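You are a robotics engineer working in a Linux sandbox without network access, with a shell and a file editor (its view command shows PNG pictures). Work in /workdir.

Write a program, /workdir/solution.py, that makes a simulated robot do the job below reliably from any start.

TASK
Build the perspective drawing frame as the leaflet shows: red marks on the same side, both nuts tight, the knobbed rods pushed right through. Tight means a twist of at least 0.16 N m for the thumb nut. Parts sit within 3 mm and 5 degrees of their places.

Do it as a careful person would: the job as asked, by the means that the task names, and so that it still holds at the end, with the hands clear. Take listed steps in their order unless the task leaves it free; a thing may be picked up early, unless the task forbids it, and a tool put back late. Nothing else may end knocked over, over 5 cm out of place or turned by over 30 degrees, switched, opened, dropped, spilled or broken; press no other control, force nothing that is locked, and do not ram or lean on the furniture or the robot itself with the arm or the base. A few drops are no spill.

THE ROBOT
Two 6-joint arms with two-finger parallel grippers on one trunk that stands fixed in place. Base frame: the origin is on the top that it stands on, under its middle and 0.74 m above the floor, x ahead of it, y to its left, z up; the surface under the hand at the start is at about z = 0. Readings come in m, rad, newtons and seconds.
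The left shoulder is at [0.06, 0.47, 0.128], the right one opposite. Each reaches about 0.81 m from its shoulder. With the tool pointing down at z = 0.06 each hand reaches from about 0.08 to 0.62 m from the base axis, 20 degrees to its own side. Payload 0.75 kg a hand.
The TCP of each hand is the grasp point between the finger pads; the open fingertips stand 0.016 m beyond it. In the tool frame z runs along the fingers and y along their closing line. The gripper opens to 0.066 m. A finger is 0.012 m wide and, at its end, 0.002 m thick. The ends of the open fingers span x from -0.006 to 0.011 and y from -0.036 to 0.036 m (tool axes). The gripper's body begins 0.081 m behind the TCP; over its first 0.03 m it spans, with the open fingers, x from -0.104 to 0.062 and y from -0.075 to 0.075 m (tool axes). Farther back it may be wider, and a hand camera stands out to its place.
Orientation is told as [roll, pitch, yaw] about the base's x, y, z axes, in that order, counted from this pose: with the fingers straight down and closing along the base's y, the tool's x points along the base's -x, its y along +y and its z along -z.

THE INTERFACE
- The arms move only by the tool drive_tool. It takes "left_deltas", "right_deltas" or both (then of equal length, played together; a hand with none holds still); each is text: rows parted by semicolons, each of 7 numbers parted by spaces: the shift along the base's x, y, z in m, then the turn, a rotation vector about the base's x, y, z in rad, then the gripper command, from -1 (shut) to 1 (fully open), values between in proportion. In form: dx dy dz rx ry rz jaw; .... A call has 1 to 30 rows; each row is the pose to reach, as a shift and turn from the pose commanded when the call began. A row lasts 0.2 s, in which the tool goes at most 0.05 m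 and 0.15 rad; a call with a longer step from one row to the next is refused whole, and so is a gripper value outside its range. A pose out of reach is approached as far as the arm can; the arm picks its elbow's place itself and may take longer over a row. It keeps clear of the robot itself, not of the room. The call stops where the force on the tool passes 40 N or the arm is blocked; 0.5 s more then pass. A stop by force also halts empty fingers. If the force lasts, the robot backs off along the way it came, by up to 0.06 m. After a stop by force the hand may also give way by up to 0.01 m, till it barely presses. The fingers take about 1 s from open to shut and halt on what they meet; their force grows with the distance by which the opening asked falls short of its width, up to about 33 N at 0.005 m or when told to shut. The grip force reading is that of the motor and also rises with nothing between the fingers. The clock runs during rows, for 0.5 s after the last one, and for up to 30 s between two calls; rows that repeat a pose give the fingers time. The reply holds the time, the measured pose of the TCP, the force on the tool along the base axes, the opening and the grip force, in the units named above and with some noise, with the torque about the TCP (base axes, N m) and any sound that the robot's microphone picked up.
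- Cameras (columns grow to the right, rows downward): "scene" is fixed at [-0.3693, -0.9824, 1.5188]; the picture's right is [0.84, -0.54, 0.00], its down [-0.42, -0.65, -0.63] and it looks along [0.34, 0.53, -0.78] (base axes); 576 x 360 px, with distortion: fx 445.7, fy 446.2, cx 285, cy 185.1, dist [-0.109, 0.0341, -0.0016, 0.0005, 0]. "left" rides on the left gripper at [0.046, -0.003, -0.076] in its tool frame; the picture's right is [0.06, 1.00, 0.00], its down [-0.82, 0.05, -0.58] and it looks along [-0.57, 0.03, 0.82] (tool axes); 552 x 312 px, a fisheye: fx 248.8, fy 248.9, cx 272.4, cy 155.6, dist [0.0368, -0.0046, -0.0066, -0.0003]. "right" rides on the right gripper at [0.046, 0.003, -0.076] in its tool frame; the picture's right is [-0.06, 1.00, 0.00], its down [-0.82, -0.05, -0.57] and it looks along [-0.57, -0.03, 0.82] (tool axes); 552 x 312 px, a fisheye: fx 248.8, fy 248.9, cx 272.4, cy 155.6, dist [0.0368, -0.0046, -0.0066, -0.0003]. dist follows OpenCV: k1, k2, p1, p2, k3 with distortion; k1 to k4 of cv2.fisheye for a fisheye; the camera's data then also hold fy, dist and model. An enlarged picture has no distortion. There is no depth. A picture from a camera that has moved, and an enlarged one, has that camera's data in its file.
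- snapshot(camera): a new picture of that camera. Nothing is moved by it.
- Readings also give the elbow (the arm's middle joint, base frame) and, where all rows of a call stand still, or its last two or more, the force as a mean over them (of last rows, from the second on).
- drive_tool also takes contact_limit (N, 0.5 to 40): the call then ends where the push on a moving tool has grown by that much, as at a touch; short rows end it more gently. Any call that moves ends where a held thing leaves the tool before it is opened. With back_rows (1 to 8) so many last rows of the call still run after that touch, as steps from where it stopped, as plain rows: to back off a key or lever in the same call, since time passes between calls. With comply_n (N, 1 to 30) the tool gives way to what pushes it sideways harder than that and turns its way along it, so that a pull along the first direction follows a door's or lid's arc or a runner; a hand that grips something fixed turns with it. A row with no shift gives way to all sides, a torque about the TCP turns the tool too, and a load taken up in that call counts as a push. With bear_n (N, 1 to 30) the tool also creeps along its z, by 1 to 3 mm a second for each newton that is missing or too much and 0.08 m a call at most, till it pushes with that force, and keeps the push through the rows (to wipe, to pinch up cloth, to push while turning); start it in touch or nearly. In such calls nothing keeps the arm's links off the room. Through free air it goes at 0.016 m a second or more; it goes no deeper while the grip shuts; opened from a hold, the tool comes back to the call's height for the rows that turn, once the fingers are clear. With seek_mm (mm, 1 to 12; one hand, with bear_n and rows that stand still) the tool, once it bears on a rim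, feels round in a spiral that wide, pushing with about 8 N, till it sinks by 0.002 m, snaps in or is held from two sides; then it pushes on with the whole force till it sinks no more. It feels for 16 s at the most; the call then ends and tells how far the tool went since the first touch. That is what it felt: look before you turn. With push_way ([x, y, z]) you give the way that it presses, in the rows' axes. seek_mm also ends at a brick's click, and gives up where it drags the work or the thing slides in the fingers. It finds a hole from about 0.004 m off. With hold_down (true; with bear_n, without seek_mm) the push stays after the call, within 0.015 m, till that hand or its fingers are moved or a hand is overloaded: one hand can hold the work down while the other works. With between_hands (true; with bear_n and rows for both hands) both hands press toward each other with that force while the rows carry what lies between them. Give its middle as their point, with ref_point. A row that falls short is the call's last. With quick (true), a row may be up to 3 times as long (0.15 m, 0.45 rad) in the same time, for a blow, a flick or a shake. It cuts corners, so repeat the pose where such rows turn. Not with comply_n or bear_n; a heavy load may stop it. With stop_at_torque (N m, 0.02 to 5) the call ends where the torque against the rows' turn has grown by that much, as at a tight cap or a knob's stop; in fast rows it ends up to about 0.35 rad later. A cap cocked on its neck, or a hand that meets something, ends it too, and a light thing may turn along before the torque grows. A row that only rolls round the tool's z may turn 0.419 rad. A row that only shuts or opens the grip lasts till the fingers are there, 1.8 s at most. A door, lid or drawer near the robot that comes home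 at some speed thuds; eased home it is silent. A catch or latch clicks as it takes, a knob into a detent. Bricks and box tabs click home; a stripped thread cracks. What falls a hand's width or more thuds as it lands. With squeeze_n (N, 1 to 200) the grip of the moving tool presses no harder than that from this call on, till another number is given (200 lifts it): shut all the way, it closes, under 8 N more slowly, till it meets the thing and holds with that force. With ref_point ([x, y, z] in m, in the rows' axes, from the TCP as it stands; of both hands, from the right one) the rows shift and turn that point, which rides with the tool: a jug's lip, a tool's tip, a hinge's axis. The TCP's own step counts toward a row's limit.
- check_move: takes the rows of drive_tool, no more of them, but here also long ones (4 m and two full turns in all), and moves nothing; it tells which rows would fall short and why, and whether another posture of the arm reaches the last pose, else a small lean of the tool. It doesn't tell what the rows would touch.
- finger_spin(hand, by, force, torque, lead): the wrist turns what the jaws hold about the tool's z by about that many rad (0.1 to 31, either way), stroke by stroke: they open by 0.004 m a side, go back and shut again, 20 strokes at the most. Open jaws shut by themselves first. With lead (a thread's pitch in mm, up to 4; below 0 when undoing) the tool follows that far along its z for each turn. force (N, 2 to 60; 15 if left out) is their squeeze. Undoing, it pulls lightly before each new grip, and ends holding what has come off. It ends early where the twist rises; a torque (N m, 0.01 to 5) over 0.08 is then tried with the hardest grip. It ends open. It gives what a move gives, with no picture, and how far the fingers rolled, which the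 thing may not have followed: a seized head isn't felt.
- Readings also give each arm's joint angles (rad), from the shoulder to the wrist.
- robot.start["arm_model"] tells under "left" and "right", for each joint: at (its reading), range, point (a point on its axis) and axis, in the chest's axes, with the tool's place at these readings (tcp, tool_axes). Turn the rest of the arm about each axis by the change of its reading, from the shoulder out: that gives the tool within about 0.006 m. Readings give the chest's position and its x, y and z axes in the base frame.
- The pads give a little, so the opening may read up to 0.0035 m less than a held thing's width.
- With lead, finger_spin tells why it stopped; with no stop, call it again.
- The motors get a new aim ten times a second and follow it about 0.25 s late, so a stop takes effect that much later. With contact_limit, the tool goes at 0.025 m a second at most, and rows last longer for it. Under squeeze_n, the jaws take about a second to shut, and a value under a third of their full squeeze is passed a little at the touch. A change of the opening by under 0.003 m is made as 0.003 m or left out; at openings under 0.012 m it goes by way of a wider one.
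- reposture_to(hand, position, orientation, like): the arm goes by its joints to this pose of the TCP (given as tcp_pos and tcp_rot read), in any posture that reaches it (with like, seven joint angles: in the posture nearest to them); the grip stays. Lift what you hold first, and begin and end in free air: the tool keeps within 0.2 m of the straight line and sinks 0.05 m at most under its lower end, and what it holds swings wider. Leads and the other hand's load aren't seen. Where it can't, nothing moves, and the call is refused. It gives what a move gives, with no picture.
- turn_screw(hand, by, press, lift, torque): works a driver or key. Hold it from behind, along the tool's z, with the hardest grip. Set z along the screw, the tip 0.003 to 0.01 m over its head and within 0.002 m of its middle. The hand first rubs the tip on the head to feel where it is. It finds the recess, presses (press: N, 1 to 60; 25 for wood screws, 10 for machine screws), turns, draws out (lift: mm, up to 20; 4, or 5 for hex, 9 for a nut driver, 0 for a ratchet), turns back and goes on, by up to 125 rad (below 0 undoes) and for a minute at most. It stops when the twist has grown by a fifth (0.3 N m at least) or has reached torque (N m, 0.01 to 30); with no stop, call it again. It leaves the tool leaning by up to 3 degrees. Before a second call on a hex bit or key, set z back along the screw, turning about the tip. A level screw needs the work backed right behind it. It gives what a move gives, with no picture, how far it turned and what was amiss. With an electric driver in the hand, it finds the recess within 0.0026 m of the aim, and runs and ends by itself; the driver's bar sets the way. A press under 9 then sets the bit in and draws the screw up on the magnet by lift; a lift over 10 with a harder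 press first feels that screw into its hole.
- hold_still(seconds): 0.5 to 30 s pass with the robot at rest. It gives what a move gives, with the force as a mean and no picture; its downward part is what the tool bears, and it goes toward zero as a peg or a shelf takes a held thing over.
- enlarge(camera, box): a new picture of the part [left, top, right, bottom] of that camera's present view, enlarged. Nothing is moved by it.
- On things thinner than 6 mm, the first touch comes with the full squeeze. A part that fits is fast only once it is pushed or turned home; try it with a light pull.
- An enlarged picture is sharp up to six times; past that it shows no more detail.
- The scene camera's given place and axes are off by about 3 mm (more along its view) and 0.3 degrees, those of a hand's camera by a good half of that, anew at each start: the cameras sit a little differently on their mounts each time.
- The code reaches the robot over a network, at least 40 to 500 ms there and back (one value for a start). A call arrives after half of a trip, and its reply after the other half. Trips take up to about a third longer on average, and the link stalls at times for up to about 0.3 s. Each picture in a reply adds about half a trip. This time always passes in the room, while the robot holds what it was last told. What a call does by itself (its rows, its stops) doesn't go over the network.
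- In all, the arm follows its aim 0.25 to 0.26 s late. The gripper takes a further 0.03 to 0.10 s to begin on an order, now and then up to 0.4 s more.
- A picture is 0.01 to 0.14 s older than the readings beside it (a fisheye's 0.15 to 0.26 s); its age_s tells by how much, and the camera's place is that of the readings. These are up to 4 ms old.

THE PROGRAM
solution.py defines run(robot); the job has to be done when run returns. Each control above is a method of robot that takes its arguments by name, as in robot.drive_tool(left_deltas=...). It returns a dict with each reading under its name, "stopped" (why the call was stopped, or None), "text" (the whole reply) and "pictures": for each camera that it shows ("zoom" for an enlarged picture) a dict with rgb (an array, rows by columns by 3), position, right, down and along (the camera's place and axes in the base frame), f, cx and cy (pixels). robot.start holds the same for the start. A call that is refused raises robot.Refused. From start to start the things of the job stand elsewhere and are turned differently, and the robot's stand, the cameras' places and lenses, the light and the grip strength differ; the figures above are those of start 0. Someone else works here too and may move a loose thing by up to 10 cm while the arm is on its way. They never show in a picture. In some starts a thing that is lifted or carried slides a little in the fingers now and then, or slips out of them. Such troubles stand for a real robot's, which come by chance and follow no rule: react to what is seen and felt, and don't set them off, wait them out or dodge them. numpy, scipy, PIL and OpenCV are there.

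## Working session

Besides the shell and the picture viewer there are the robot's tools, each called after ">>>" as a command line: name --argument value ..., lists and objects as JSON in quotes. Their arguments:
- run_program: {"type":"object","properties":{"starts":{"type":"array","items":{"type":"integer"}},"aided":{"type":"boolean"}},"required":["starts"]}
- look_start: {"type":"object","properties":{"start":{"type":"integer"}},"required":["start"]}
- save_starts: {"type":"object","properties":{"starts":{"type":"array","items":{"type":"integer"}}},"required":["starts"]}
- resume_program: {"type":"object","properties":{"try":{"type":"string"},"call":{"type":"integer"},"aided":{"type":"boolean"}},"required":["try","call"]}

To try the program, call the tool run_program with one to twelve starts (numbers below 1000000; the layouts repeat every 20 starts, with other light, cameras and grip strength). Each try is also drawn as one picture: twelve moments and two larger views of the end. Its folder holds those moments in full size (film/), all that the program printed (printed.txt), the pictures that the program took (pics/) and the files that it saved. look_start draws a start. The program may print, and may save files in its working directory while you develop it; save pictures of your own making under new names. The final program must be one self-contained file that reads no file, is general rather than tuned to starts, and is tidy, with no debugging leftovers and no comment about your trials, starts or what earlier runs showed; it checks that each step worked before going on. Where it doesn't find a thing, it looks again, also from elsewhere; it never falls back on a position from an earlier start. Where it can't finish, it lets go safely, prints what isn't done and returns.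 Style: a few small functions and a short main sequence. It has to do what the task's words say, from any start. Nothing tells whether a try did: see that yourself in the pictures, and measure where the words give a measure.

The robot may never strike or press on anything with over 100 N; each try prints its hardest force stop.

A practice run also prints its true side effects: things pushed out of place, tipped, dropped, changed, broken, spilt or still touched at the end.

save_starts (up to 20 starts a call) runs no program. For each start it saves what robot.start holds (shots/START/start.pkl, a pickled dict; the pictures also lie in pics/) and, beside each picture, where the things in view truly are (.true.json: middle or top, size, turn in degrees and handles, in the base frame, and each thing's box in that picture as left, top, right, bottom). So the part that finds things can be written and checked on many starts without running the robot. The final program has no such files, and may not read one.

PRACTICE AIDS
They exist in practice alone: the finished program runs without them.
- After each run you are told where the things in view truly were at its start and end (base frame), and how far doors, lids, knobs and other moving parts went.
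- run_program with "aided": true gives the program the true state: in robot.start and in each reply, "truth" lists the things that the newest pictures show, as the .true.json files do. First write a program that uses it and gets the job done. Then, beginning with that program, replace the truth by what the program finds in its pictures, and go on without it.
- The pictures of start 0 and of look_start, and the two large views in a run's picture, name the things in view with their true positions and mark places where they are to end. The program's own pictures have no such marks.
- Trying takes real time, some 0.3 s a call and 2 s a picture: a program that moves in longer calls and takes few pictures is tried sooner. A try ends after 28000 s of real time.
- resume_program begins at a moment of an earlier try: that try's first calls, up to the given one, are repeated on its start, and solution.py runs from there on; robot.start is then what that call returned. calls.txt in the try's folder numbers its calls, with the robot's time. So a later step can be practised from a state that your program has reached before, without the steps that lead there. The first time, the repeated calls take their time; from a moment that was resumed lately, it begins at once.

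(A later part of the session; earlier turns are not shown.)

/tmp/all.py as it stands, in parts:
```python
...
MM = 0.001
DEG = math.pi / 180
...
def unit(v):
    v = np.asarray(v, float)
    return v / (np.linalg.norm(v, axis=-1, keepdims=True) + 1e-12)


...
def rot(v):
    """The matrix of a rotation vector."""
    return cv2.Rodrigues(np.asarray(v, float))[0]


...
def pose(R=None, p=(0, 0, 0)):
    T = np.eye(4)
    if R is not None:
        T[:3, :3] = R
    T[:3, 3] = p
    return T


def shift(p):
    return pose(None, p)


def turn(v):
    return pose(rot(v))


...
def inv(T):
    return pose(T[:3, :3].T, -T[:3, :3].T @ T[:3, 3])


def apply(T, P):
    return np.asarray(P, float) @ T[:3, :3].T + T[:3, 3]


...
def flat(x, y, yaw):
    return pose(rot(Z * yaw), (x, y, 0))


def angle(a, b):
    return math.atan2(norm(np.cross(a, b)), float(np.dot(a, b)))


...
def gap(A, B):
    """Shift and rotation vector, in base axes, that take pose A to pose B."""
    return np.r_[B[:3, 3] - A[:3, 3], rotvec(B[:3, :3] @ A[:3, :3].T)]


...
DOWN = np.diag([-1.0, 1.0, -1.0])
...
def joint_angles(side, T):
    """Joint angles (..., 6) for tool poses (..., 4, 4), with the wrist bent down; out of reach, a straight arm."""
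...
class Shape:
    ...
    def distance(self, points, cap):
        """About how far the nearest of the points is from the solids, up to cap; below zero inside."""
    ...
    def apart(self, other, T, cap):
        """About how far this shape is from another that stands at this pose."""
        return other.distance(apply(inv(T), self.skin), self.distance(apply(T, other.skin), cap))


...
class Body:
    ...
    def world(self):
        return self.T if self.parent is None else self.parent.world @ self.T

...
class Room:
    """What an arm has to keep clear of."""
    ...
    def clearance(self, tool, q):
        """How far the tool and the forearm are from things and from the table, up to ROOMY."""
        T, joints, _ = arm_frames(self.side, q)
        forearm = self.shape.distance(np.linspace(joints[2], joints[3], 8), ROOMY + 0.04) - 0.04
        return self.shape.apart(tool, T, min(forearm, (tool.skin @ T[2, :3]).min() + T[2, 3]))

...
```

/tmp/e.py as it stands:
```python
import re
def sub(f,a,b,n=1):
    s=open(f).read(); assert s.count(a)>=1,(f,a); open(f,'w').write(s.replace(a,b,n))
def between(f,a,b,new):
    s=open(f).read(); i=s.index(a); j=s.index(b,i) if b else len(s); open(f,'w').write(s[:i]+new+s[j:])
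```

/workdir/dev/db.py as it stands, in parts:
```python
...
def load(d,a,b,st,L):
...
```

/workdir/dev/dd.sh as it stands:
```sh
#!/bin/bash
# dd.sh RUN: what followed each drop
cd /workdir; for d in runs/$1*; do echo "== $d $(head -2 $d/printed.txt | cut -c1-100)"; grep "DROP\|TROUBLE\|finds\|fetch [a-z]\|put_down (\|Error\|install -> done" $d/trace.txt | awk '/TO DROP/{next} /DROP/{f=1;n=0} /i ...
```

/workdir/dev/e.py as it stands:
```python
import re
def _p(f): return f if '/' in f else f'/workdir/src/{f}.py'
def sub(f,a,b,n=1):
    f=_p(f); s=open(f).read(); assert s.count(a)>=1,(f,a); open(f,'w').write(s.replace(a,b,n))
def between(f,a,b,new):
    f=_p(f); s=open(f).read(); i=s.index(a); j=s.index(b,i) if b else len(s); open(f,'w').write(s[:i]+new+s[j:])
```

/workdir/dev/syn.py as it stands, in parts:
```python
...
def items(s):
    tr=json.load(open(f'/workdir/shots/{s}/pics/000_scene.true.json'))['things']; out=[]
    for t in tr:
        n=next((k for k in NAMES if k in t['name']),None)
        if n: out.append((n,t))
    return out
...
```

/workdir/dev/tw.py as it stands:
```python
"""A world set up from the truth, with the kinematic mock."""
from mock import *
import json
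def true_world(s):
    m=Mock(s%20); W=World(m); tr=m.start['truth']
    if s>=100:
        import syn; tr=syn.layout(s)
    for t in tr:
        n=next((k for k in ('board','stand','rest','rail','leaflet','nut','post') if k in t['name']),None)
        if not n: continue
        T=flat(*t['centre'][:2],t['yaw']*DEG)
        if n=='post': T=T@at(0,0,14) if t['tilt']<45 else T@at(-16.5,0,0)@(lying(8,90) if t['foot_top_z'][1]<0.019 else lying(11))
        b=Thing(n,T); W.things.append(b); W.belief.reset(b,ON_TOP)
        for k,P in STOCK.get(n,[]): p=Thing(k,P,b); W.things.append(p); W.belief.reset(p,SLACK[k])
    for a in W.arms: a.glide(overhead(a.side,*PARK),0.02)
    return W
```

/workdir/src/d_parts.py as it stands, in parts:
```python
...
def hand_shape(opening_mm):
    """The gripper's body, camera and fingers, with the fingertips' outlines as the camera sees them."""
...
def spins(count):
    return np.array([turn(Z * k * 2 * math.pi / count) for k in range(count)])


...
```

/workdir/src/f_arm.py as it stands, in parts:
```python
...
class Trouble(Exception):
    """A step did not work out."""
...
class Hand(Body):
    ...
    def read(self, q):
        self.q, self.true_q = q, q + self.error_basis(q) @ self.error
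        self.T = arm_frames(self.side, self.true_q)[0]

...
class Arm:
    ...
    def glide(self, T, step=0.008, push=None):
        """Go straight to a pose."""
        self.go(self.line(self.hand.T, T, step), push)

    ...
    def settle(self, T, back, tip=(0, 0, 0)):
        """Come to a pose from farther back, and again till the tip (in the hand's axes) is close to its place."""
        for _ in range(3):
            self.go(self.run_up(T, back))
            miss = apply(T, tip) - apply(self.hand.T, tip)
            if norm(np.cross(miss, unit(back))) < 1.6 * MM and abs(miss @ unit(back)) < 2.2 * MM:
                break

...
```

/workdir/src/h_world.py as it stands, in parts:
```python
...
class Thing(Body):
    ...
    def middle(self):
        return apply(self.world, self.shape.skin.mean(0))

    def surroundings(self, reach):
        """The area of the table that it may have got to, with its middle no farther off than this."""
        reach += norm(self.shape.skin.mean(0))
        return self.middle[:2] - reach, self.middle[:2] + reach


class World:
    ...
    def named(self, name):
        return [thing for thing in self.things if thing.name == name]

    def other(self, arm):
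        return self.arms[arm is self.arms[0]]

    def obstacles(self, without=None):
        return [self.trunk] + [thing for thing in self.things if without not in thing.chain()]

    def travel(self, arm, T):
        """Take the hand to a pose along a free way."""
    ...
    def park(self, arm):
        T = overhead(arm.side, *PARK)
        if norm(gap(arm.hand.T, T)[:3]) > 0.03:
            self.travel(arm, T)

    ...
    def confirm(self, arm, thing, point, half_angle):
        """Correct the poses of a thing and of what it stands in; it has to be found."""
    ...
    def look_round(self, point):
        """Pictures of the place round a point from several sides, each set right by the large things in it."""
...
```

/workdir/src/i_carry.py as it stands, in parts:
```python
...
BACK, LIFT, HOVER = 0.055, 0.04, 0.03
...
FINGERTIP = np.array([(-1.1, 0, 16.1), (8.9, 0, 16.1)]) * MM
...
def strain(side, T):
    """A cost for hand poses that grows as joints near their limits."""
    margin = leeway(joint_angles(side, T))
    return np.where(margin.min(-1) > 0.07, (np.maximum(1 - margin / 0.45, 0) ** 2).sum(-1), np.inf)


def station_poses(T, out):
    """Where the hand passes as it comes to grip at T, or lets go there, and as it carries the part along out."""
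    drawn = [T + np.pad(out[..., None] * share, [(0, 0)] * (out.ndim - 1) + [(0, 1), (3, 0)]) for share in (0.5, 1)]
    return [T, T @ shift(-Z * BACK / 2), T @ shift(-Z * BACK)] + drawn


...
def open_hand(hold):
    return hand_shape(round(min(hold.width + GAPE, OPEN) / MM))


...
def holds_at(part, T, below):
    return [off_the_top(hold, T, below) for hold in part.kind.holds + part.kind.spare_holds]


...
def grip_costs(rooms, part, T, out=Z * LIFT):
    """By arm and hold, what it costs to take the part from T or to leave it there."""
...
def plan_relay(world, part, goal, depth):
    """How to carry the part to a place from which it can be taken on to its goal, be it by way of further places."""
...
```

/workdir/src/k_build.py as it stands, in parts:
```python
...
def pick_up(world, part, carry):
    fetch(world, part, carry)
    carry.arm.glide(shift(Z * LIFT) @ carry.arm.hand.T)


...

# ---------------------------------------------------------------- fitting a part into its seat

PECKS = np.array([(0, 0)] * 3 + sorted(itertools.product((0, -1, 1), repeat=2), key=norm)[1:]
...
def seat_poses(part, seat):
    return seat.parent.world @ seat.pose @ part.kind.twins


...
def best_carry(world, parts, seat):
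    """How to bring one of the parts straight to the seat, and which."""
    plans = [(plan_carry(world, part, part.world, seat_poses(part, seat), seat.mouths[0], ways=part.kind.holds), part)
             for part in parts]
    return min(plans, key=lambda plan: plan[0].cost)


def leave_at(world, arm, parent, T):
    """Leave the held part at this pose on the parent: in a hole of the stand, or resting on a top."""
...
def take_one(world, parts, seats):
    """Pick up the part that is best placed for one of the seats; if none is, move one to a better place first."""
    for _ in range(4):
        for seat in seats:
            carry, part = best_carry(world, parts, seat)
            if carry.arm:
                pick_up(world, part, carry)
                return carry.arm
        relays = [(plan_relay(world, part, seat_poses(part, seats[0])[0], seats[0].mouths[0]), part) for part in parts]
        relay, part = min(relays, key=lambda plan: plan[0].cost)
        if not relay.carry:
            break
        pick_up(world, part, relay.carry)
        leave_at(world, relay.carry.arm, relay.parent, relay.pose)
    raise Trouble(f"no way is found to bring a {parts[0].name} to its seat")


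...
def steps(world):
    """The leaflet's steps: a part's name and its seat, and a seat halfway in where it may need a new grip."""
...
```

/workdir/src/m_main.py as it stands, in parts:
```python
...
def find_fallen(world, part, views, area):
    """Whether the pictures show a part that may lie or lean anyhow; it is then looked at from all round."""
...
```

```bash
cat > /workdir/dev/sy.sh <<'E'
#!/bin/bash
cat "$@" | grep -c "| " ; cat "$@" | grep "TROUBLE\|Error\|MOCK" | sed 's/\/[0-9.]*//g' | cut -c1-260
E
chmod +x /workdir/dev/sy.sh; /workdir/dev/sy.sh /tmp/sa.txt /tmp/sb.txt; cat /tmp/sa.txt /tmp/sb.txt | grep -o "^[0-9]*\|B([^)]*) [0-9]*s\|| [0-9]*s" | tr '\n' ' '
```

```text
60
100 B(208,42,-86) 1s | 29s 102 B(225,-8,-90) 8s | 32s 104 B(221,29,-89) 3s | 34s 106 B(224,40,-86) 6s | 32s 108 B(226,26,-90) 4s | 26s 110 B(235,15,-91) 2s | 26s 112 B(221,72,-95) 25s | 56s 114 B(234,34,-91) 6s | 31s 116 B(220,67,-95) 15s | 50s 118 B(222,3,-87) 3s | 22s 120 B(225,-1,-85) 6s | 37s 122 B(214,-6,-84) 8s | 39s 124 B(220,-1,-93) 6s | 50s 126 B(218,15,-90) 5s | 35s 128 B(198,28,-92) 10s | 49s 130 B(202,64,-82) 10s | 43s 132 B(225,8,-95) 4s | 40s 134 B(205,36,-94) 1s | 46s 136 B(216,-17,-95) 24s | 52s 138 B(220,9,-86) 4s | 31s 140 B(219,15,-89) 8s | 42s 142 B(222,-36,-104) 93s | 123s 144 B(216,8,-94) 3s | 29s 146 B(224,24,-90) 6s | 36s 148 B(223,31,-91) 3s | 34s 150 B(221,30,-88) 7s | 40s 152 B(220,26,-92) 7s | 39s 154 B(226,1,-91) 4s | 32s 156 B(240,-23,-97) 74s | 103s 158 B(220,15,-83) 6s | 35s 101 B(220,9,-94) 3s | 33s 103 B(220,28,-87) 3s | 34s 105 B(237,37,-91) 16s | 42s 107 B(221,8,-88) 3s | 30s 109 B(214,30,-90) 3s | 35s 111 B(214,28,-84) 2s | 26s 113 B(220,32,-90) 3s | 34s 115 B(233,-29,-89) 39s | 64s 117 B(232,44,-92) 6s | 40s 119 B(222,14,-90) 15s | 45s 121 B(216,23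,-89) 3s | 34s 123 B(218,22,-90) 10s | 44s 125 B(216,30,-100) 3s | 32s 127 B(208,24,-93) 32s | 63s 129 B(222,50,-97) 2s | 28s 131 B(227,17,-90) 3s | 33s 133 B(229,41,-90) 11s | 43s 135 B(242,31,-91) 3s | 30s 137 B(216,23,-97) 2s | 31s 139 B(185,24,-70) 76s | 119s 141 B(219,32,-87) 6s | 32s 143 B(221,51,-94) 67s | 83s 145 B(223,34,-91) 10s | 47s 147 B(221,27,-90) 3s | 31s 149 B(221,-5,-92) 22s | 51s 151 B(218,31,-92) 2s | 31s 153 B(214,8,-95) 5s | 37s 155 B(233,-25,-84) 9s | 33s 157 B(225,21,-90) 7s | 26s 159 B(202,20,-74) 30s | 59s 
```

```bash
cd /workdir; for s in 384 385 389 391 394; do echo == $s; grep "push_board ->" runs/040_start$s/trace.txt | tail -n 1; grep -B40 "TROUBLE in SKIP" runs/040_start$s/trace.txt | grep "finds ->\|SKIP" | cut -c1-120; done; cat dev/t2.py; cat dev/pb.py
```

```text
== 384
[68 215s] push_board -> (223.4 22.2) -85
[190 608s] TROUBLE in SKIP nut no way is found to bring a nut to its seat
== 385
[63 210s] push_board -> (216.6 24.6) -88
[183 608s] TROUBLE in SKIP nut no way is found to bring a nut to its seat
[291 906s] TROUBLE in SKIP peep sight no way is found to bring a peep sight to its seat
== 389
[62 192s] push_board -> (215.2 23.2) -88
[492 1788s] TROUBLE in SKIP peep sight no place is found to look from
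== 391
[49 153s] push_board -> (212.6 40.2) -93
[604 1989s] TROUBLE in SKIP upright no place is found for the upright
== 394
[60 200s] push_board -> (217.5 17.9) -89
[284 998s] TROUBLE in SKIP nut no way is found to bring a nut to its seat
[398 1340s] TROUBLE in SKIP peep sight no way is found to bring a peep sight to its seat
[532 1745s] TROUBLE in SKIP rod the rod is not where it was
[633 2041s] TROUBLE in SKIP upright no way is found to bring a upright to its seat
exec(open('/workdir/dev/pb.py').read())
for a in sys.argv[1:]:
    w=state(*a.split(':')); name,*seats=next_seats(w); part=min((t for t in w.named(name) if not t.built),key=lambda t:(t.parent is not None,t is not w.in_work))
    print(a,where(part),part.T[:3,:3].round(2).tolist())
    for arm in w.arms:
        room=Room(arm.side,w.obstacles(part)); out=[]
        for h in part.kind.holds+part.kind.spare_holds:
            h=off_the_top(h,part.T,room.shape); T=part.T@h.pose
            if T[2,2]>-0.5 or abs(T[2,1])>0.5: continue
            P=station_poses(T,Z*LIFT); s=sum(strain(arm.side,p) for p in P)
            c=[room.clearance(open_hand(h),joint_angles(arm.side,p)) for p in P]; k=np.argmin(c)
            who=min(w.obstacles(part),key=lambda b:Room(arm.side,[b]).clearance(open_hand(h),joint_angles(arm.side,P[k]))).name[:3]
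            if s<np.inf: out.append(f"{h.pose[2,3]*1e3:.0f}/{tilt_(h)}:{c[k]*1e3:.1f}{who}")
        print('  ',arm.side,*out)
"""plan bench from dumped states: pb.py run:state:name ..."""
import sys,os,glob,types,time,pickle,io,zlib,base64,numpy as np,cv2
os.makedirs(f'/tmp/pb{os.getpid()}',exist_ok=True); os.chdir(f'/tmp/pb{os.getpid()}')
exec(compile(''.join(open(f).read() for f in sorted(glob.glob('/workdir/src/[a-y]_*.py'))+['/workdir/dev/log.py','/workdir/dev/trace.py']),'sol','exec'))
def note(*a): pass
START=pickle.load(open('/workdir/shots/0/start.pkl','rb'))
def state(run,n):
    d=glob.glob(f'/workdir/runs/{run}*')[0]; ST['L']=types.SimpleNamespace(start=START,log=[],last=START)
    return _U(io.BytesIO(zlib.decompress(base64.b64decode(open(f'{d}/state{int(n):04d}.b64').read())))).load()[0]
def chain(w,part,seats):
    out=[]; t0=time.time()
    for k in range(4):
        c=next((c for c in (best_carry(w,[part],seat)[0] for seat in seats) if c.arm),None)
        if c: out.append(f'SEAT {c.arm.side[0]}{tilt_(c.hold)}/{c.cost:.0f}'); break
        r=plan_relay(w,part,seat_poses(part,seats[0])[0],seats[0].mouths[0])
        if not r.carry: out.append('NO WAY'); break
        out.append(f"{r.carry.arm.side[0]}{tilt_(r.carry.hold)}/{r.cost:.0f}>{'stand' if r.parent else 't%.0f@%.0f,%.0f,%.0f'%(angle(r.pose[:3,2],Z)/DEG,*r.pose[:3,3]*1e3)}"); part.parent,part.T=r.parent,r.pose
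    return ' '.join(out)+f' {time.time()-t0:.0f}s'
def next_seats(w): return list(steps(w))[sum(t.built for t in w.things)]
if __name__=='__main__' and ':' in ''.join(sys.argv):
  for a in sys.argv[1:]:
    w=state(*a.split(':')); name,*seats=next_seats(w); part=min((t for t in w.named(name) if not t.built),key=lambda t:(t.parent is not None,t is not w.in_work))
    print(a,where(part),chain(w,part,seats),flush=True)
```

```bash
cd /workdir; for s in 389 391 394; do N=30 dev/dd.sh 040_start$s | grep -B3 "SKIP" | grep "finds\|SKIP\|put_down" | cut -c1-100; done; python3 - <<'E'
import pickle,numpy as np
for s,k,nm in ((384,190,'nut'),(385,183,'nut'),(385,291,'peep'),(394,284,'nut'),(394,398,'peep')):
    L=pickle.load(open(f'/workdir/runs/040_start{s}/log.pkl','rb')); seen={}
    for n,kw,d in L[k-25:k]:
        for t in d.get('truth') or []:
            if nm in t['name']: seen[tuple(t['centre'])]=(t['tilt'],t['yaw'])
    print(s,nm,seen)
E
```

```text
== runs/040_start389 SKIP peep sight no place is found to look from
== runs/040_start391 SKIP upright no place is found for the upright
== runs/040_start394 SKIP nut no way is found to bring a nut to its seat
SKIP peep sight no way is found to bring a peep sight to its seat
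[206] finds -> nut (247 -50.7 37.1) z (0.0 -0.0 -1.0)
[228] finds -> nut (245 -52.2 33.1) z (0.0 -0.0 -1.0)
[284] T SKIP nut no way is found to bring a nut to its seat
[324] finds -> peep sight (371 133.2 13.8) z (0.9 0.2 0.3)
[341] finds -> peep sight (371 132.9 13.7) z (0.9 0.2 0.3)
[398] T SKIP peep sight no way is found to bring a peep sight to its seat
[564] finds -> upright (475 279.7 43.7) z (-1.0 0.3 -0.0)
[578] finds -> upright (473 278.0 45.7) z (-1.0 0.3 -0.0)
[633] T SKIP upright no way is found to bring a upright to its seat
384 nut {(0.347, -0.13, 0.012): (160, 97.0), (0.519, -0.143, 0.009): (0, -116.0)}
385 nut {(0.372, -0.174, 0.009): (0, 70.0), (0.255, -0.107, 0.011): (90, -24.0)}
385 peep {(0.268, 0.169, 0.003): (90, 101.0)}
394 nut {(0.241, -0.05, 0.034): (180, 162.0), (0.517, -0.167, 0.009): (0, 119.0)}
394 peep {(0.36, 0.137, 0.014): (73, -168.0)}
```

```bash
cd /workdir/dev; cat > fb.py <<'E'
"""fb.py: fallen-part bench on true layouts"""
from tw import *
def tilt_(h): return round(math.copysign(angle(h.pose[:3,2],-Z),-h.pose[2,0])/DEG)
def stage(s,b,n):
    W=true_world(s); board=W.named('board')[0]; board.T=flat(b[0]*MM,b[1]*MM,b[2]*DEG); st=list(steps(W))
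    for name,*seats in st[:n]:
        p=next(t for t in W.named(name) if not t.built); p.parent,p.T,p.seat=seats[0].parent,seats[0].pose,seats[0]
    name,*seats=st[n]
    return W,next(t for t in W.named(name) if not t.built),seats
def chain(w,part,seats):
    out=[]; t0=time.time(); keep=part.parent,part.T
    for k in range(4):
        c=next((c for c in (best_carry(w,[part],seat)[0] for seat in seats) if c.arm),None)
        if c: out.append(f'SEAT {c.arm.side[0]}{tilt_(c.hold)}/{c.cost:.0f}'); break
        r=plan_relay(w,part,seat_poses(part,seats[0])[0],seats[0].mouths[0])
        if not r.carry: out.append('NO WAY'); break
        out.append(f"{r.carry.arm.side[0]}{tilt_(r.carry.hold)}/{r.cost:.0f}>{'stand' if r.parent else 't%.0f@%.0f,%.0f,%.0f'%(angle(r.pose[:3,2],Z)/DEG,*r.pose[:3,3]*1e3)}"); part.parent,part.T=r.parent,r.pose
    part.parent,part.T=keep
    return ' '.join(out)+f' {time.time()-t0:.0f}s'
def why(w,part):
    for arm in w.arms:
        room=Room(arm.side,w.obstacles(part)); out=[]
        for h in holds_at(part,part.T,room.shape):
            T=part.T@h.pose
            if T[2,2]>-0.5 or abs(T[2,1])>0.4: continue
            P=station_poses(T,Z*LIFT); s=sum(strain(arm.side,p) for p in P)
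            if s==np.inf: continue
            c=[room.clearance(open_hand(h),joint_angles(arm.side,p)) for p in P]; k=np.argmin(c)
            who=min(w.obstacles(part),key=lambda b:Room(arm.side,[b]).clearance(open_hand(h),joint_angles(arm.side,P[k]))).name[:3]
            out.append((c[k],f"{tilt_(h)}:{c[k]*1e3:.1f}{who}@{k}"))
        print('  ',arm.side,*[o[1] for o in sorted(out,reverse=True)[:7]])
def put(part,mid,z,up=Z):
    z=unit(z); x=unit(np.cross(up,z)) if abs(z@up)<0.99 else X; R=np.column_stack([x,np.cross(z,x),z]); part.parent=None; part.T=pose(R,np.array(mid)*MM-R@part.shape.skin.mean(0))
if __name__=='__main__':
    for s,b,n,mid,z in [(4,(223,22,-85),6,(350,-131,10.4),(0,-.3,-.9)),(5,(217,25,-88),6,(257,-104,9.7),(-.4,-.9,0)),(5,(217,25,-88),11,(268,171,2.9),(1,.2,0)),(14,(217,18,-89),6,(245,-52,33.1),(0,0,-1)),(14,(217,18,-89),11,(371,133,13.7),(.9,.2,.3))]:
        for k in (0,n):
            W,part,seats=stage(s,b,k); part=W.named({6:'nut',11:'peep sight'}[n])[0]; put(part,mid,z); print(s,part.name,'stage',k); why(W,part)
E
OMP_NUM_THREADS=1 python3 fb.py
```

```text
4 nut stage 0
   left -135:-8.3boa@0 135:-12.5rai@0 -135:-13.8boa@0 -135:-14.3boa@0 135:-15.3rob@0 135:-30.0rob@0
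   right 135:-3.4res@0 -135:-3.8kno@0 -135:-3.8res@0 135:-3.8res@0 135:-4.1res@0 -135:-4.3res@0 -135:-4.4res@0
4 nut stage 6
   left 135:-16.3upr@3 135:-16.4upr@0 -135:-27.4rai@1 -135:-27.7upr@4 -135:-28.6rai@4 135:-30.0rob@0
   right 135:-3.4res@0 -135:-3.8kno@0 -135:-3.8res@0 135:-3.8res@0 135:-4.1res@0 -135:-4.3res@0 -135:-4.4res@0
5 nut stage 0
   left 90:-7.7boa@0 -90:-7.7boa@0 135:-8.2boa@0 135:-9.7boa@0 135:-10.1boa@0 -135:-15.0boa@0 -135:-16.4boa@0
   right 45:-0.8boa@0 -45:-0.8boa@0 -90:-1.7boa@0 90:-1.7boa@0 -45:-2.5boa@0 -90:-6.0boa@0 45:-7.4rai@0
5 nut stage 6
   left 90:-7.7boa@0 -90:-9.3rai@4 135:-18.6rai@0 -135:-18.6upr@0 135:-38.0rai@2 135:-40.9rai@4 -135:-41.2rai@2
   right 45:-0.8boa@0 -45:-0.8boa@0 45:-1.2boa@0 -45:-2.5boa@0 90:-7.7boa@0 -90:-9.3rai@4 90:-12.9upr@4
5 peep sight stage 0
   left 120:-6.7boa@0 -90:-8.2boa@0 -90:-8.2boa@0 -120:-8.4boa@0 90:-8.9sta@0 -75:-9.1sta@0 -60:-11.7sta@0
   right
5 peep sight stage 11
   left -120:-9.4upr@4 120:-11.0upr@0 -60:-11.7sta@0 -60:-11.7sta@0 60:-13.4sta@0 60:-13.4sta@0 -45:-14.0sta@0
   right
14 nut stage 0
   left -135:-3.6boa@0 135:-4.6boa@0 -135:-4.6boa@0 135:-4.8boa@0 -135:-4.8boa@0 135:-4.9boa@0 -135:-4.9rob@2
   right -135:-0.0boa@0 135:-1.8boa@0 -135:-1.8boa@0 135:-2.7boa@0 -135:-3.6boa@0 135:-4.6boa@0 -135:-4.6boa@0
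14 nut stage 6
   left 135:-4.6boa@0 -135:-4.6boa@0 -135:-4.9rob@2 -135:-6.8rob@2 135:-10.0rob@2 135:-16.5rob@2 135:-17.3rai@4
   right 135:-1.8boa@0 -135:-1.8boa@0 135:-4.6boa@0 -135:-4.6boa@0 135:-4.6boa@0 -135:-4.6boa@0 -135:-4.9rob@2
14 peep sight stage 0
   left -120:-11.5sta@0 120:-11.7sta@0 -60:-11.9sta@0 -60:-11.9sta@0 -75:-12.1sta@0 90:-12.3sta@0 -90:-12.3sta@0
   right -120:-11.5sta@0 120:-11.7sta@0
14 peep sight stage 11
   left -60:-11.9sta@0 -60:-11.9sta@0 60:-12.4sta@0 60:-12.4sta@0 -45:-13.3sta@0 45:-14.3sta@0 90:-18.4upr@2
   right -120:-33.7upr@3 120:-36.8upr@0
```

```bash
cd /workdir; for b in $(ls runs | cut -c1-3 | uniq); do n=$(ls -d runs/$b* | wc -l); inj=$(grep -l "drop_now" runs/$b*/solution.py 2>/dev/null | wc -l); [ $n -ge 4 ] && echo -n "$b:$n:$inj "; done; echo; for d in runs/0[23]* runs/042*; do [ -f $d/trace.txt ] || continue; grep -q drop_now $d/solution.py && continue; awk -v d=$(basename $d) '/install ===== /{n++} /GONE/{if($0!~/leaflet/)print d, "step",n+0,$5,$6}' $d/trace.txt | uniq; done | awk '{print $4,"@"$3}' | sort | uniq -c | tr '\n' ';'; echo; for d in runs/0[23]* runs/042*; do [ -f $d/trace.txt ] || continue; grep -q drop_now $d/solution.py && continue; echo x >> /tmp/cnt; grep "TROUBLE in \(install\|push_board\|put_down\)" $d/trace.txt | cut -d' ' -f6- ; done | sed 's/[0-9.]\+/N/g' | cut -c1-80 | sort | uniq -c | sort -rn | head -30; wc -l /tmp/cnt; rm /tmp/cnt
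```

```text
011:10:0 017:5:0 025:12:0 026:10:0 027:10:0 028:10:0 029:5:0 033:10:0 034:10:0 035:10:0 036:8:8 037:7:7 038:8:8 039:8:8 040:6:6 041:10:0 042:4:0 
      8 board @0;      3 nut @0;      2 nut @11;      4 nut @7;      5 nut @8;      3 nut @9;      1 post @12;      1 rail @0;      1 rod @3;      1 rod @4;      2 rod @5;
     15 the nut is not where it was
     13 the knobbed rod is not where it was
      7 the fingers missed the nut
      6 the rod is not where it was
      6 the rail does not go into its seat
      6 no way is found to bring a rod to its seat
      5 the knobbed rod does not go into its seat
      4 the board is not where it was
      3 the upright does not go into its seat
      3 the nut cannot be gripped to push it home
      3 a pose is out of the right arm's reach
      2 the rail is not where it was
      2 the rail cannot be brought to its seat as it is held
      2 the left arm was stopped: stopped in row N (left hand): the held thing left the 
      2 the left arm was stopped: stopped in row N (left hand): the force on the tool pa
      2 the fingers missed the rod
      1 the upright cannot be brought to its seat as it is held
      1 the rod or its seat cannot be seen
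      1 the right arm was stopped: stopped in row N (right hand): the held thing left th
      1 the right arm was stopped: stopped in row N (right hand): the force on the tool 
      1 the nut or its seat cannot be seen
      1 no way is found to bring a knobbed rod to its seat
      1 a pose is out of the left arm's reach
89 /tmp/cnt
```

```bash
cd /workdir; for d in runs/03[345]* runs/042*; do grep "TROUBLE in \(install\|push_board\|put_down\|true_up\)\|force on the tool\|blocked" $d/trace.txt | sed "s/^/$(basename $d) /; s/start//; s/miss .* F/F/; s/stopped in row//" | cut -c1-135; done
```

```text
033_300 [361 1007s] TROUBLE in install the nut is not where it was
033_300 [492 1364s] TROUBLE in install the nut is not where it was
033_300 [647 1687s] TROUBLE in install the knobbed rod does not go into its seat
033_300 [681 1756s] TROUBLE in install the knobbed rod is not where it was
033_300 [714 1823s] TROUBLE in install the knobbed rod is not where it was
033_300 [747 1890s] TROUBLE in install the knobbed rod is not where it was
033_300 [781 1960s] TROUBLE in install the knobbed rod is not where it was
033_300 [814 2028s] TROUBLE in install the knobbed rod is not where it was
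033_302 [253 622s] TROUBLE in install the nut is not where it was
033_302 [642 1708s] TROUBLE in install the nut or its seat cannot be seen
033_303 [126 413s]    r n41 to (277.7 -91.1 40.6) F(-0.7 -0.8 -0.5) op 0.0 push  27 (right hand): the force on the tool passed its limi
033_303 [430 1123s] TROUBLE in install the nut is not where it was
033_304 [59 198s]    l n41 to (270.3 181.2 40.3) F(-0.1 -0.3 -1.2) op 0.0 push  9 (left hand): the force on the tool passed its limit a
033_304 [82 261s]    l n36 to (293.6 155.3 40.6) F(1.0 -0.2 0.2) op 0.0 push  18 (left hand): the force on the tool passed its limit at
033_306 [242 614s] TROUBLE in install the rail does not go into its seat
033_306 [270 668s] TROUBLE in install the rail does not go into its seat
033_306 [354 852s] TROUBLE in install the nut is not where it was
033_307 [61 193s]    l n31 to (354.4 55.8 40.3) F(-3.6 3.5 -1.3) op 0.0 push  30 (left hand): the arm was blocked (hand on something ou
033_307 [396 966s] TROUBLE in install the nut is not where it was
033_315 [517 1386s] TROUBLE in install the knobbed rod does not go into its seat
033_315 [548 1462s] TROUBLE in install the knobbed rod is not where it was
033_315 [603 1594s] TROUBLE in install the knobbed rod is not where it was
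033_315 [634 1669s] TROUBLE in install the knobbed rod is not where it was
033_315 [665 1744s] TROUBLE in install the knobbed rod is not where it was
033_315 [696 1820s] TROUBLE in install the knobbed rod is not where it was
033_317 [97 360s]    r n21 to (122.2 -149.1 28.6) F(-0.1 0.5 0.0) op 0.0 push  14 (right hand): the force on the tool passed its limit 
033_317 [271 758s] TROUBLE in install the nut is not where it was
033_317 [325 899s] TROUBLE in install the nut is not where it was
033_317 [379 1034s] TROUBLE in install the nut is not where it was
034_300 [286 841s] TROUBLE in install the rail does not go into its seat
034_303 [61 209s] TROUBLE in put_down the right arm was stopped:  11 (right hand): the held thing left the tool; the commanded pose is 
034_307 [234 567s] TROUBLE in install the fingers missed the nut
034_312 [72 253s]    r n21 to (416.0 -113.5 28.3) F(-2.1 -1.0 -1.0) op 0.0 push  19 (right hand): the arm was blocked (hand on somethin
034_312 [204 572s] TROUBLE in install the upright does not go into its seat
034_312 [742 1697s] TROUBLE in install the left arm was stopped:  30 (left hand): the held thing left the tool; the commanded pose is n
034_314 [219 535s] TROUBLE in install the rail does not go into its seat
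034_314 [496 1128s] TROUBLE in install the fingers missed the nut
034_317 [135 487s]    r n21 to (300.5 42.4 40.1) F(0.8 2.1 0.2) op 0.0 push  22 (right hand): the arm was blocked (hand on something ou
035_324 [213 500s] TROUBLE in install the nut is not where it was
035_330 [96 305s] TROUBLE in push_board the board is not where it was
035_330 [262 708s] TROUBLE in install the rail is not where it was
035_333 [56 177s]    l n26 to (111.6 22.1 28.6) F(-0.4 2.8 -0.4) op 0.0 push  14 (left hand): the force on the tool passed its limit at
035_333 [120 344s]    l n21 to (120.7 79.2 29.4) F(-0.8 -0.1 0.2) op 0.0 push  22 (left hand): the arm was blocked (hand on something o
035_336 [145 487s]    l n36 to (332.4 -35.3 40.1) F(1.4 -0.8 -0.2) op 0.0 push  22 (left hand): the arm was blocked (hand on something 
035_336 [156 509s]    l n26 to (331.6 -38.6 40.1) F(-1.6 1.2 0.1) op 0.0 push  19 (left hand): the arm was blocked (hand on something o
035_338 [116 378s] TROUBLE in push_board the board is not where it was
035_338 [156 479s] TROUBLE in push_board the board is not where it was
042_420 [272 783s] TROUBLE in install the rail does not go into its seat
042_421 [325 775s] TROUBLE in install the nut is not where it was
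042_433 [56 185s]    l n26 to (111.6 20.7 28.6) F(0.2 0.1 -1.3) op 0.0 push  13 (left hand): the force on the tool passed its limit at 
042_433 [92 283s] TROUBLE in push_board the board is not where it was
042_433 [266 681s] TROUBLE in install the rail is not where it was
```

```bash
cd /workdir; for r in 042_start420 034_start314 034_start300; do echo $r; awk '/install ===== rail/{f=1} /install ===== nut/{f=0} f' runs/$r/trace.txt | grep "peck\|wiggle\|press_home\|TROUBLE\|enter" | sed 's/ [0-9]*s\]/]/' | cut -c1-80 | tr '\n' ';'; echo; done
```

```text
042_start420
[242] peck -> rail aside (0.0 0.0) True (0.9 -1.0 18.0);[242] enter -> 24 True (0.9 -1.0 18.0);[246] wiggle (5, 0.003) at (-1.6 -1.4 13.5);[249] wiggle (5, 0.006) at (-1.6 0.3 13.3);[252] wiggle (8, 0.006) at (-2.7 0.2 13.3);[260] peck -> rail aside (0.0 0.0) True (-0.5 -0.1 18.9);[260] enter -> 24 True (-0.5 -0.1 18.9);[260] wiggle (8, 0.003) at (-0.5 -0.1 18.9);[268] peck -> rail aside (0.0 0.0) True (0.1 -1.8 18.7);[268] enter -> 24 True (0.1 -1.8 18.7);[270] press_home -> False (-2.8 -1.3 12.1);[272] TROUBLE in install the rail does not go into its seat;[280] peck -> rail aside (0.0 0.0) True (-1.4 0.0 18.9);[280] enter -> 24 True (-1.4 0.0 18.9);[289] peck -> rail aside (0.0 0.0) True (-0.1 0.1 20.0);[289] enter -> 24 True (-0.1 0.1 20.0);[289] wiggle (5, 0.003) at (-0.1 0.1 20.0);[297] peck -> rail aside (0.0 0.0) True (-0.3 -0.9 19.1);[297] enter -> 24 True (-0.3 -0.9 19.1);[297] wiggle (5, 0.006) at (-0.3 -0.9 19.1);[300] press_home -> True (-0.2 -1.2 2.0);
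034_start314
[199] peck -> rail aside (0.0 0.0) True (-0.2 0.7 18.1);[199] enter -> 24 True (-0.2 0.7 18.1);[203] wiggle (5, 0.003) at (-2.0 1.8 13.7);[206] wiggle (5, 0.006) at (0.9 1.5 14.0);[209] wiggle (8, 0.006) at (0.5 1.5 14.1);[212] wiggle (8, 0.003) at (0.5 3.4 13.7);[217] press_home -> False (1.2 -0.0 11.4);[219] TROUBLE in install the rail does not go into its seat;[228] peck -> rail aside (0.0 0.0) True (-0.8 -1.9 18.8);[228] enter -> 24 True (-0.8 -1.9 18.8);[232] wiggle (5, 0.003) at (-1.7 -0.2 11.0);[235] wiggle (5, 0.006) at (-3.3 0.3 11.0);[238] press_home -> True (-1.2 -0.7 1.6);
034_start300
[263] peck -> rail aside (0.0 0.0) False (0.3 -0.1 21.8);[266] peck -> rail aside (0.0 0.0) True (0.1 -0.5 19.1);[266] enter -> 24 True (0.1 -0.5 19.1);[270] wiggle (5, 0.003) at (-1.5 -0.3 12.9);[273] wiggle (5, 0.006) at (-3.2 -1.1 12.6);[276] wiggle (8, 0.006) at (-2.9 -0.6 12.7);[279] wiggle (8, 0.003) at (-3.7 0.5 13.7);[284] press_home -> False (-1.8 -1.0 14.0);[286] TROUBLE in install the rail does not go into its seat;[294] peck -> rail aside (0.0 0.0) True (0.2 -0.0 17.0);[294] enter -> 24 True (0.2 -0.0 17.0);[303] peck -> rail aside (0.0 0.0) True (-0.5 -0.6 18.7);[303] enter -> 24 True (-0.5 -0.6 18.7);[303] wiggle (5, 0.003) at (-0.5 -0.6 18.7);[312] peck -> rail aside (0.0 0.0) True (0.7 0.4 19.7);[312] enter -> 24 True (0.7 0.4 19.7);[312] wiggle (5, 0.006) at (0.7 0.4 19.7);[315] press_home -> True (1.2 -0.3 1.5);
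```

```bash
cd /workdir; cp -r src keep/src_044; cat > /tmp/t6.py <<'E'
exec(open('/workdir/dev/e.py').read())
sub('k_build','''# ---------------------------------------------------------------- fitting a part into its seat
''','''# ---------------------------------------------------------------- freeing a part that has fallen into a corner

BROOMS = [turn(X * lean * DEG) @ turn(Y * tilt * DEG) @ spin @ pose(DOWN) @ shift(-FINGERTIP.mean(0))
          for lean, tilt in sorted(itertools.product((0, -25, 25), (0, -20, 20)), key=norm) for spin in spins(4)]


def ways_out(world, part):
    """Shifts along the top that it lies on, after which the part is easier to grip; the best first."""
    rooms = [Room(arm.side, world.obstacles(part)) for arm in world.arms]
    things, found = rooms[0].shape, []
    foot = np.r_[part.middle[:2], apply(part.T, part.shape.skin)[:, 2].min() - 0.008]
    limit = grip_costs(rooms, part, part.T).min() - 1
    for way in spins(16)[:, :3, 0]:
        room = [things.apart(part.shape, shift(way * 0.01 * k + Z * 0.004) @ part.T, 0.003) for k in range(9)]
        for k in (4, 6, 8):
            borne = foot[2] < 0 or things.distance(np.array([foot + way * 0.01 * (k + 1)]), 0.001) < 0
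            if borne and min(room[:k + 1]) > room[0] - 0.002:
                found.append((grip_costs(rooms, part, shift(way * 0.01 * k) @ part.T).min() + 0.1 * k, way * 0.01 * k))
    return [way for cost, way in sorted(found, key=lambda f: f[0]) if cost < limit]


def broom_for(world, part, way):
    """An arm, an opening and a pose of the hand just behind the part, from which it can push the part this way."""
    low = max(apply(part.T, part.shape.skin)[:, 2].min(), 0)
    frame = shift(Z * (low + 0.002)) @ flat(*part.middle[:2], math.atan2(way[1], way[0]))
    rooms = {arm: Room(arm.side, world.obstacles(part)) for arm in world.arms}
    for opening, broom in itertools.product((14, 0), BROOMS):
        hand = hand_shape(opening)
        rise = -apply(broom, hand.skin)[:, 2].min()
        poses = (frame @ shift((-back, 0, rise)) @ broom for back in np.arange(0, 0.12, 0.002))
        T = next((T for T in poses if hand.apart(part.shape, inv(T) @ part.T, 0.005) > 0.004), None)
        if T is None or opening and abs(broom[0, 1]) > 0.5:
            continue
        passes = np.array([shift(way * k / 4) @ T @ shift(-Z * back) for k in range(5) for back in (0, BACK)])
        for arm, room in rooms.items():
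            if strain(arm.side, passes).max() < np.inf:
                if all(room.clearance(hand, q) > 0.001 for q in joint_angles(arm.side, passes)):
                    return arm, opening * MM, T
    return None


def sweep_out(world, part):
    """Push a part with the fingertips to where it can be gripped, and find it there; tells whether there was a way."""
    for way in ways_out(world, part):
        broom = broom_for(world, part, way)
        if broom:
            arm, arm.jaw, T = broom
            grip = inv(part.T) @ T
            world.park(world.other(arm))
            world.travel(arm, T @ shift(-Z * BACK))
            world.confirm(arm, part, part.middle, 0.5)
            T = shift(gap(T, part.T @ grip)[:3]) @ T
            arm.settle(T @ shift(-Z * 0.012), -T[:3, 2] * 0.01)
            for end in (T, shift(way) @ T):
                arm.glide(shift(-Z * 0.002) @ end, 0.003, push=np.r_[-1 * Z, 0, 0, 0])
            arm.glide(arm.hand.T @ shift(-Z * BACK))
            part.T = shift(way) @ part.T
            if not find_fallen(world, part, world.look_round(part.middle), part.surroundings(0.08)):
                raise Trouble(f"the {part.name} is not where it was pushed to")
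            return True
    return False


# ---------------------------------------------------------------- fitting a part into its seat
''')
sub('k_build','''    for _ in range(4):
        for seat in seats:''','''    for _ in range(6):
        for seat in seats:''')
sub('k_build','''        if not relay.carry:
            break
        pick_up(world, part, relay.carry)
        leave_at(world, relay.carry.arm, relay.parent, relay.pose)
''','''        if relay.carry:
            pick_up(world, part, relay.carry)
            leave_at(world, relay.carry.arm, relay.parent, relay.pose)
        elif not any(sweep_out(world, part) for part in parts if part.parent is None):
            break
''')
E
python3 /tmp/t6.py; cd dev; cat > fb2.py <<'E'
from fb import *
def sweep_plan(W,part):
    t0=time.time(); ways=ways_out(W,part); t1=time.time()
    for k,way in enumerate(ways):
        b=broom_for(W,part,way)
        if b: return way,f'way#{k}/{len(ways)} {np.round(way[:2]*1e3)} {b[0].side[0]} op{b[1]*1e3:.0f} z{np.round(b[2][:3,2],1)} {t1-t0:.0f}+{time.time()-t1:.0f}s'
    return None,f'NONE of {len(ways)} {t1-t0:.0f}+{time.time()-t1:.0f}s'
if __name__=='__main__':
    for s,b,n,mid,z in [(4,(223,22,-85),6,(350,-131,10.4),(0,-.3,-.9)),(5,(217,25,-88),6,(257,-104,9.7),(-.4,-.9,0)),(5,(217,25,-88),11,(268,171,2.9),(1,.2,0)),(14,(217,18,-89),6,(245,-52,33.1),(0,0,-1)),(14,(217,18,-89),11,(371,133,13.7),(.9,.2,.3))]:
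        for k in (0,n):
            W,part,seats=stage(s,b,k); part=W.named({6:'nut',11:'peep sight'}[n])[0]; put(part,mid,z)
            if n==11: part.T=shift(part.middle)@pose(rot(part.T[:3,2]*np.pi/2*(abs(part.T[2,0])>0.5)))@shift(-part.middle)@part.T
            print(s,part.name,'stage',k,sweep_plan(W,part)[1],flush=True)
E
OMP_NUM_THREADS=1 python3 fb2.py
```

```text
4 nut stage 0 NONE of 8 1+2s
4 nut stage 6 NONE of 8 1+2s
5 nut stage 0 NONE of 20 1+4s
5 nut stage 6 NONE of 11 1+2s
5 peep sight stage 0 NONE of 0 0+0s
5 peep sight stage 11 NONE of 0 0+0s
14 nut stage 0 way#6/18 [-15.  37.] r op0 z[ 0.4  0.2 -0.9] 2+1s
14 nut stage 6 NONE of 18 2+4s
14 peep sight stage 0 way#2/16 [-40.   0.] l op14 z[ 0.   0.4 -0.9] 1+1s
14 peep sight stage 11 way#13/15 [-40.   0.] l op14 z[ 0.   0.4 -0.9] 1+3s
```

```bash
cd /workdir; ls; ls keep; diff -r keep/src_044 src | head -150
```

```text
__pycache__
dev
keep
old
pics
runs
shots
solution.py
src
start0
v
solution_041.py
src_035
src_038
src_040
src_041
src_044
diff -r keep/src_044/k_build.py src/k_build.py
113a114,176
> # ---------------------------------------------------------------- freeing a part that has fallen into a corner
> 
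> BROOMS = [turn(X * lean * DEG) @ turn(Y * tilt * DEG) @ spin @ pose(DOWN) @ shift(-FINGERTIP.mean(0))
>           for lean, tilt in sorted(itertools.product((0, -25, 25), (0, -20, 20)), key=norm) for spin in spins(4)]
> 
> 
> def ways_out(world, part):
>     """Shifts along the top that it lies on, after which the part is easier to grip; the best first."""
>     rooms = [Room(arm.side, world.obstacles(part)) for arm in world.arms]
>     things, found = rooms[0].shape, []
>     foot = np.r_[part.middle[:2], apply(part.T, part.shape.skin)[:, 2].min() - 0.008]
>     limit = grip_costs(rooms, part, part.T).min() - 1
>     for way in spins(16)[:, :3, 0]:
>         room = [things.apart(part.shape, shift(way * 0.01 * k + Z * 0.004) @ part.T, 0.003) for k in range(9)]
>         for k in (4, 6, 8):
>             borne = foot[2] < 0 or things.distance(np.array([foot + way * 0.01 * (k + 1)]), 0.001) < 0
>             if borne and min(room[:k + 1]) > room[0] - 0.002:
>                 found.append((grip_costs(rooms, part, shift(way * 0.01 * k) @ part.T).min() + 0.1 * k, way * 0.01 * k))
>     return [way for cost, way in sorted(found, key=lambda f: f[0]) if cost < limit]
> 
> 
> def broom_for(world, part, way):
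>     """An arm, an opening and a pose of the hand just behind the part, from which it can push the part this way."""
>     low = max(apply(part.T, part.shape.skin)[:, 2].min(), 0)
>     frame = shift(Z * (low + 0.002)) @ flat(*part.middle[:2], math.atan2(way[1], way[0]))
>     rooms = {arm: Room(arm.side, world.obstacles(part)) for arm in world.arms}
>     for opening, broom in itertools.product((14, 0), BROOMS):
>         hand = hand_shape(opening)
>         rise = -apply(broom, hand.skin)[:, 2].min()
>         poses = (frame @ shift((-back, 0, rise)) @ broom for back in np.arange(0, 0.12, 0.002))
>         T = next((T for T in poses if hand.apart(part.shape, inv(T) @ part.T, 0.005) > 0.004), None)
>         if T is None or opening and abs(broom[0, 1]) > 0.5:
>             continue
>         passes = np.array([shift(way * k / 4) @ T @ shift(-Z * back) for k in range(5) for back in (0, BACK)])
>         for arm, room in rooms.items():
>             if strain(arm.side, passes).max() < np.inf:
>                 if all(room.clearance(hand, q) > 0.001 for q in joint_angles(arm.side, passes)):
>                     return arm, opening * MM, T
>     return None
> 
> 
> def sweep_out(world, part):
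>     """Push a part with the fingertips to where it can be gripped, and find it there; tells whether there was a way."""
>     for way in ways_out(world, part):
>         broom = broom_for(world, part, way)
>         if broom:
>             arm, arm.jaw, T = broom
>             grip = inv(part.T) @ T
>             world.park(world.other(arm))
>             world.travel(arm, T @ shift(-Z * BACK))
>             world.confirm(arm, part, part.middle, 0.5)
>             T = shift(gap(T, part.T @ grip)[:3]) @ T
>             arm.settle(T @ shift(-Z * 0.012), -T[:3, 2] * 0.01)
>             for end in (T, shift(way) @ T):
>                 arm.glide(shift(-Z * 0.002) @ end, 0.003, push=np.r_[-1 * Z, 0, 0, 0])
>             arm.glide(arm.hand.T @ shift(-Z * BACK))
>             part.T = shift(way) @ part.T
>             if not find_fallen(world, part, world.look_round(part.middle), part.surroundings(0.08)):
>                 raise Trouble(f"the {part.name} is not where it was pushed to")
>             return True
>     return False
> 
> 
423c486
<     for _ in range(4):
---
>     for _ in range(6):
431c494,497
<         if not relay.carry:
---
>         if relay.carry:
>             pick_up(world, part, relay.carry)
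>             leave_at(world, relay.carry.arm, relay.parent, relay.pose)
>         elif not any(sweep_out(world, part) for part in parts if part.parent is None):
433,434d498
<         pick_up(world, part, relay.carry)
<         leave_at(world, relay.carry.arm, relay.parent, relay.pose)
```

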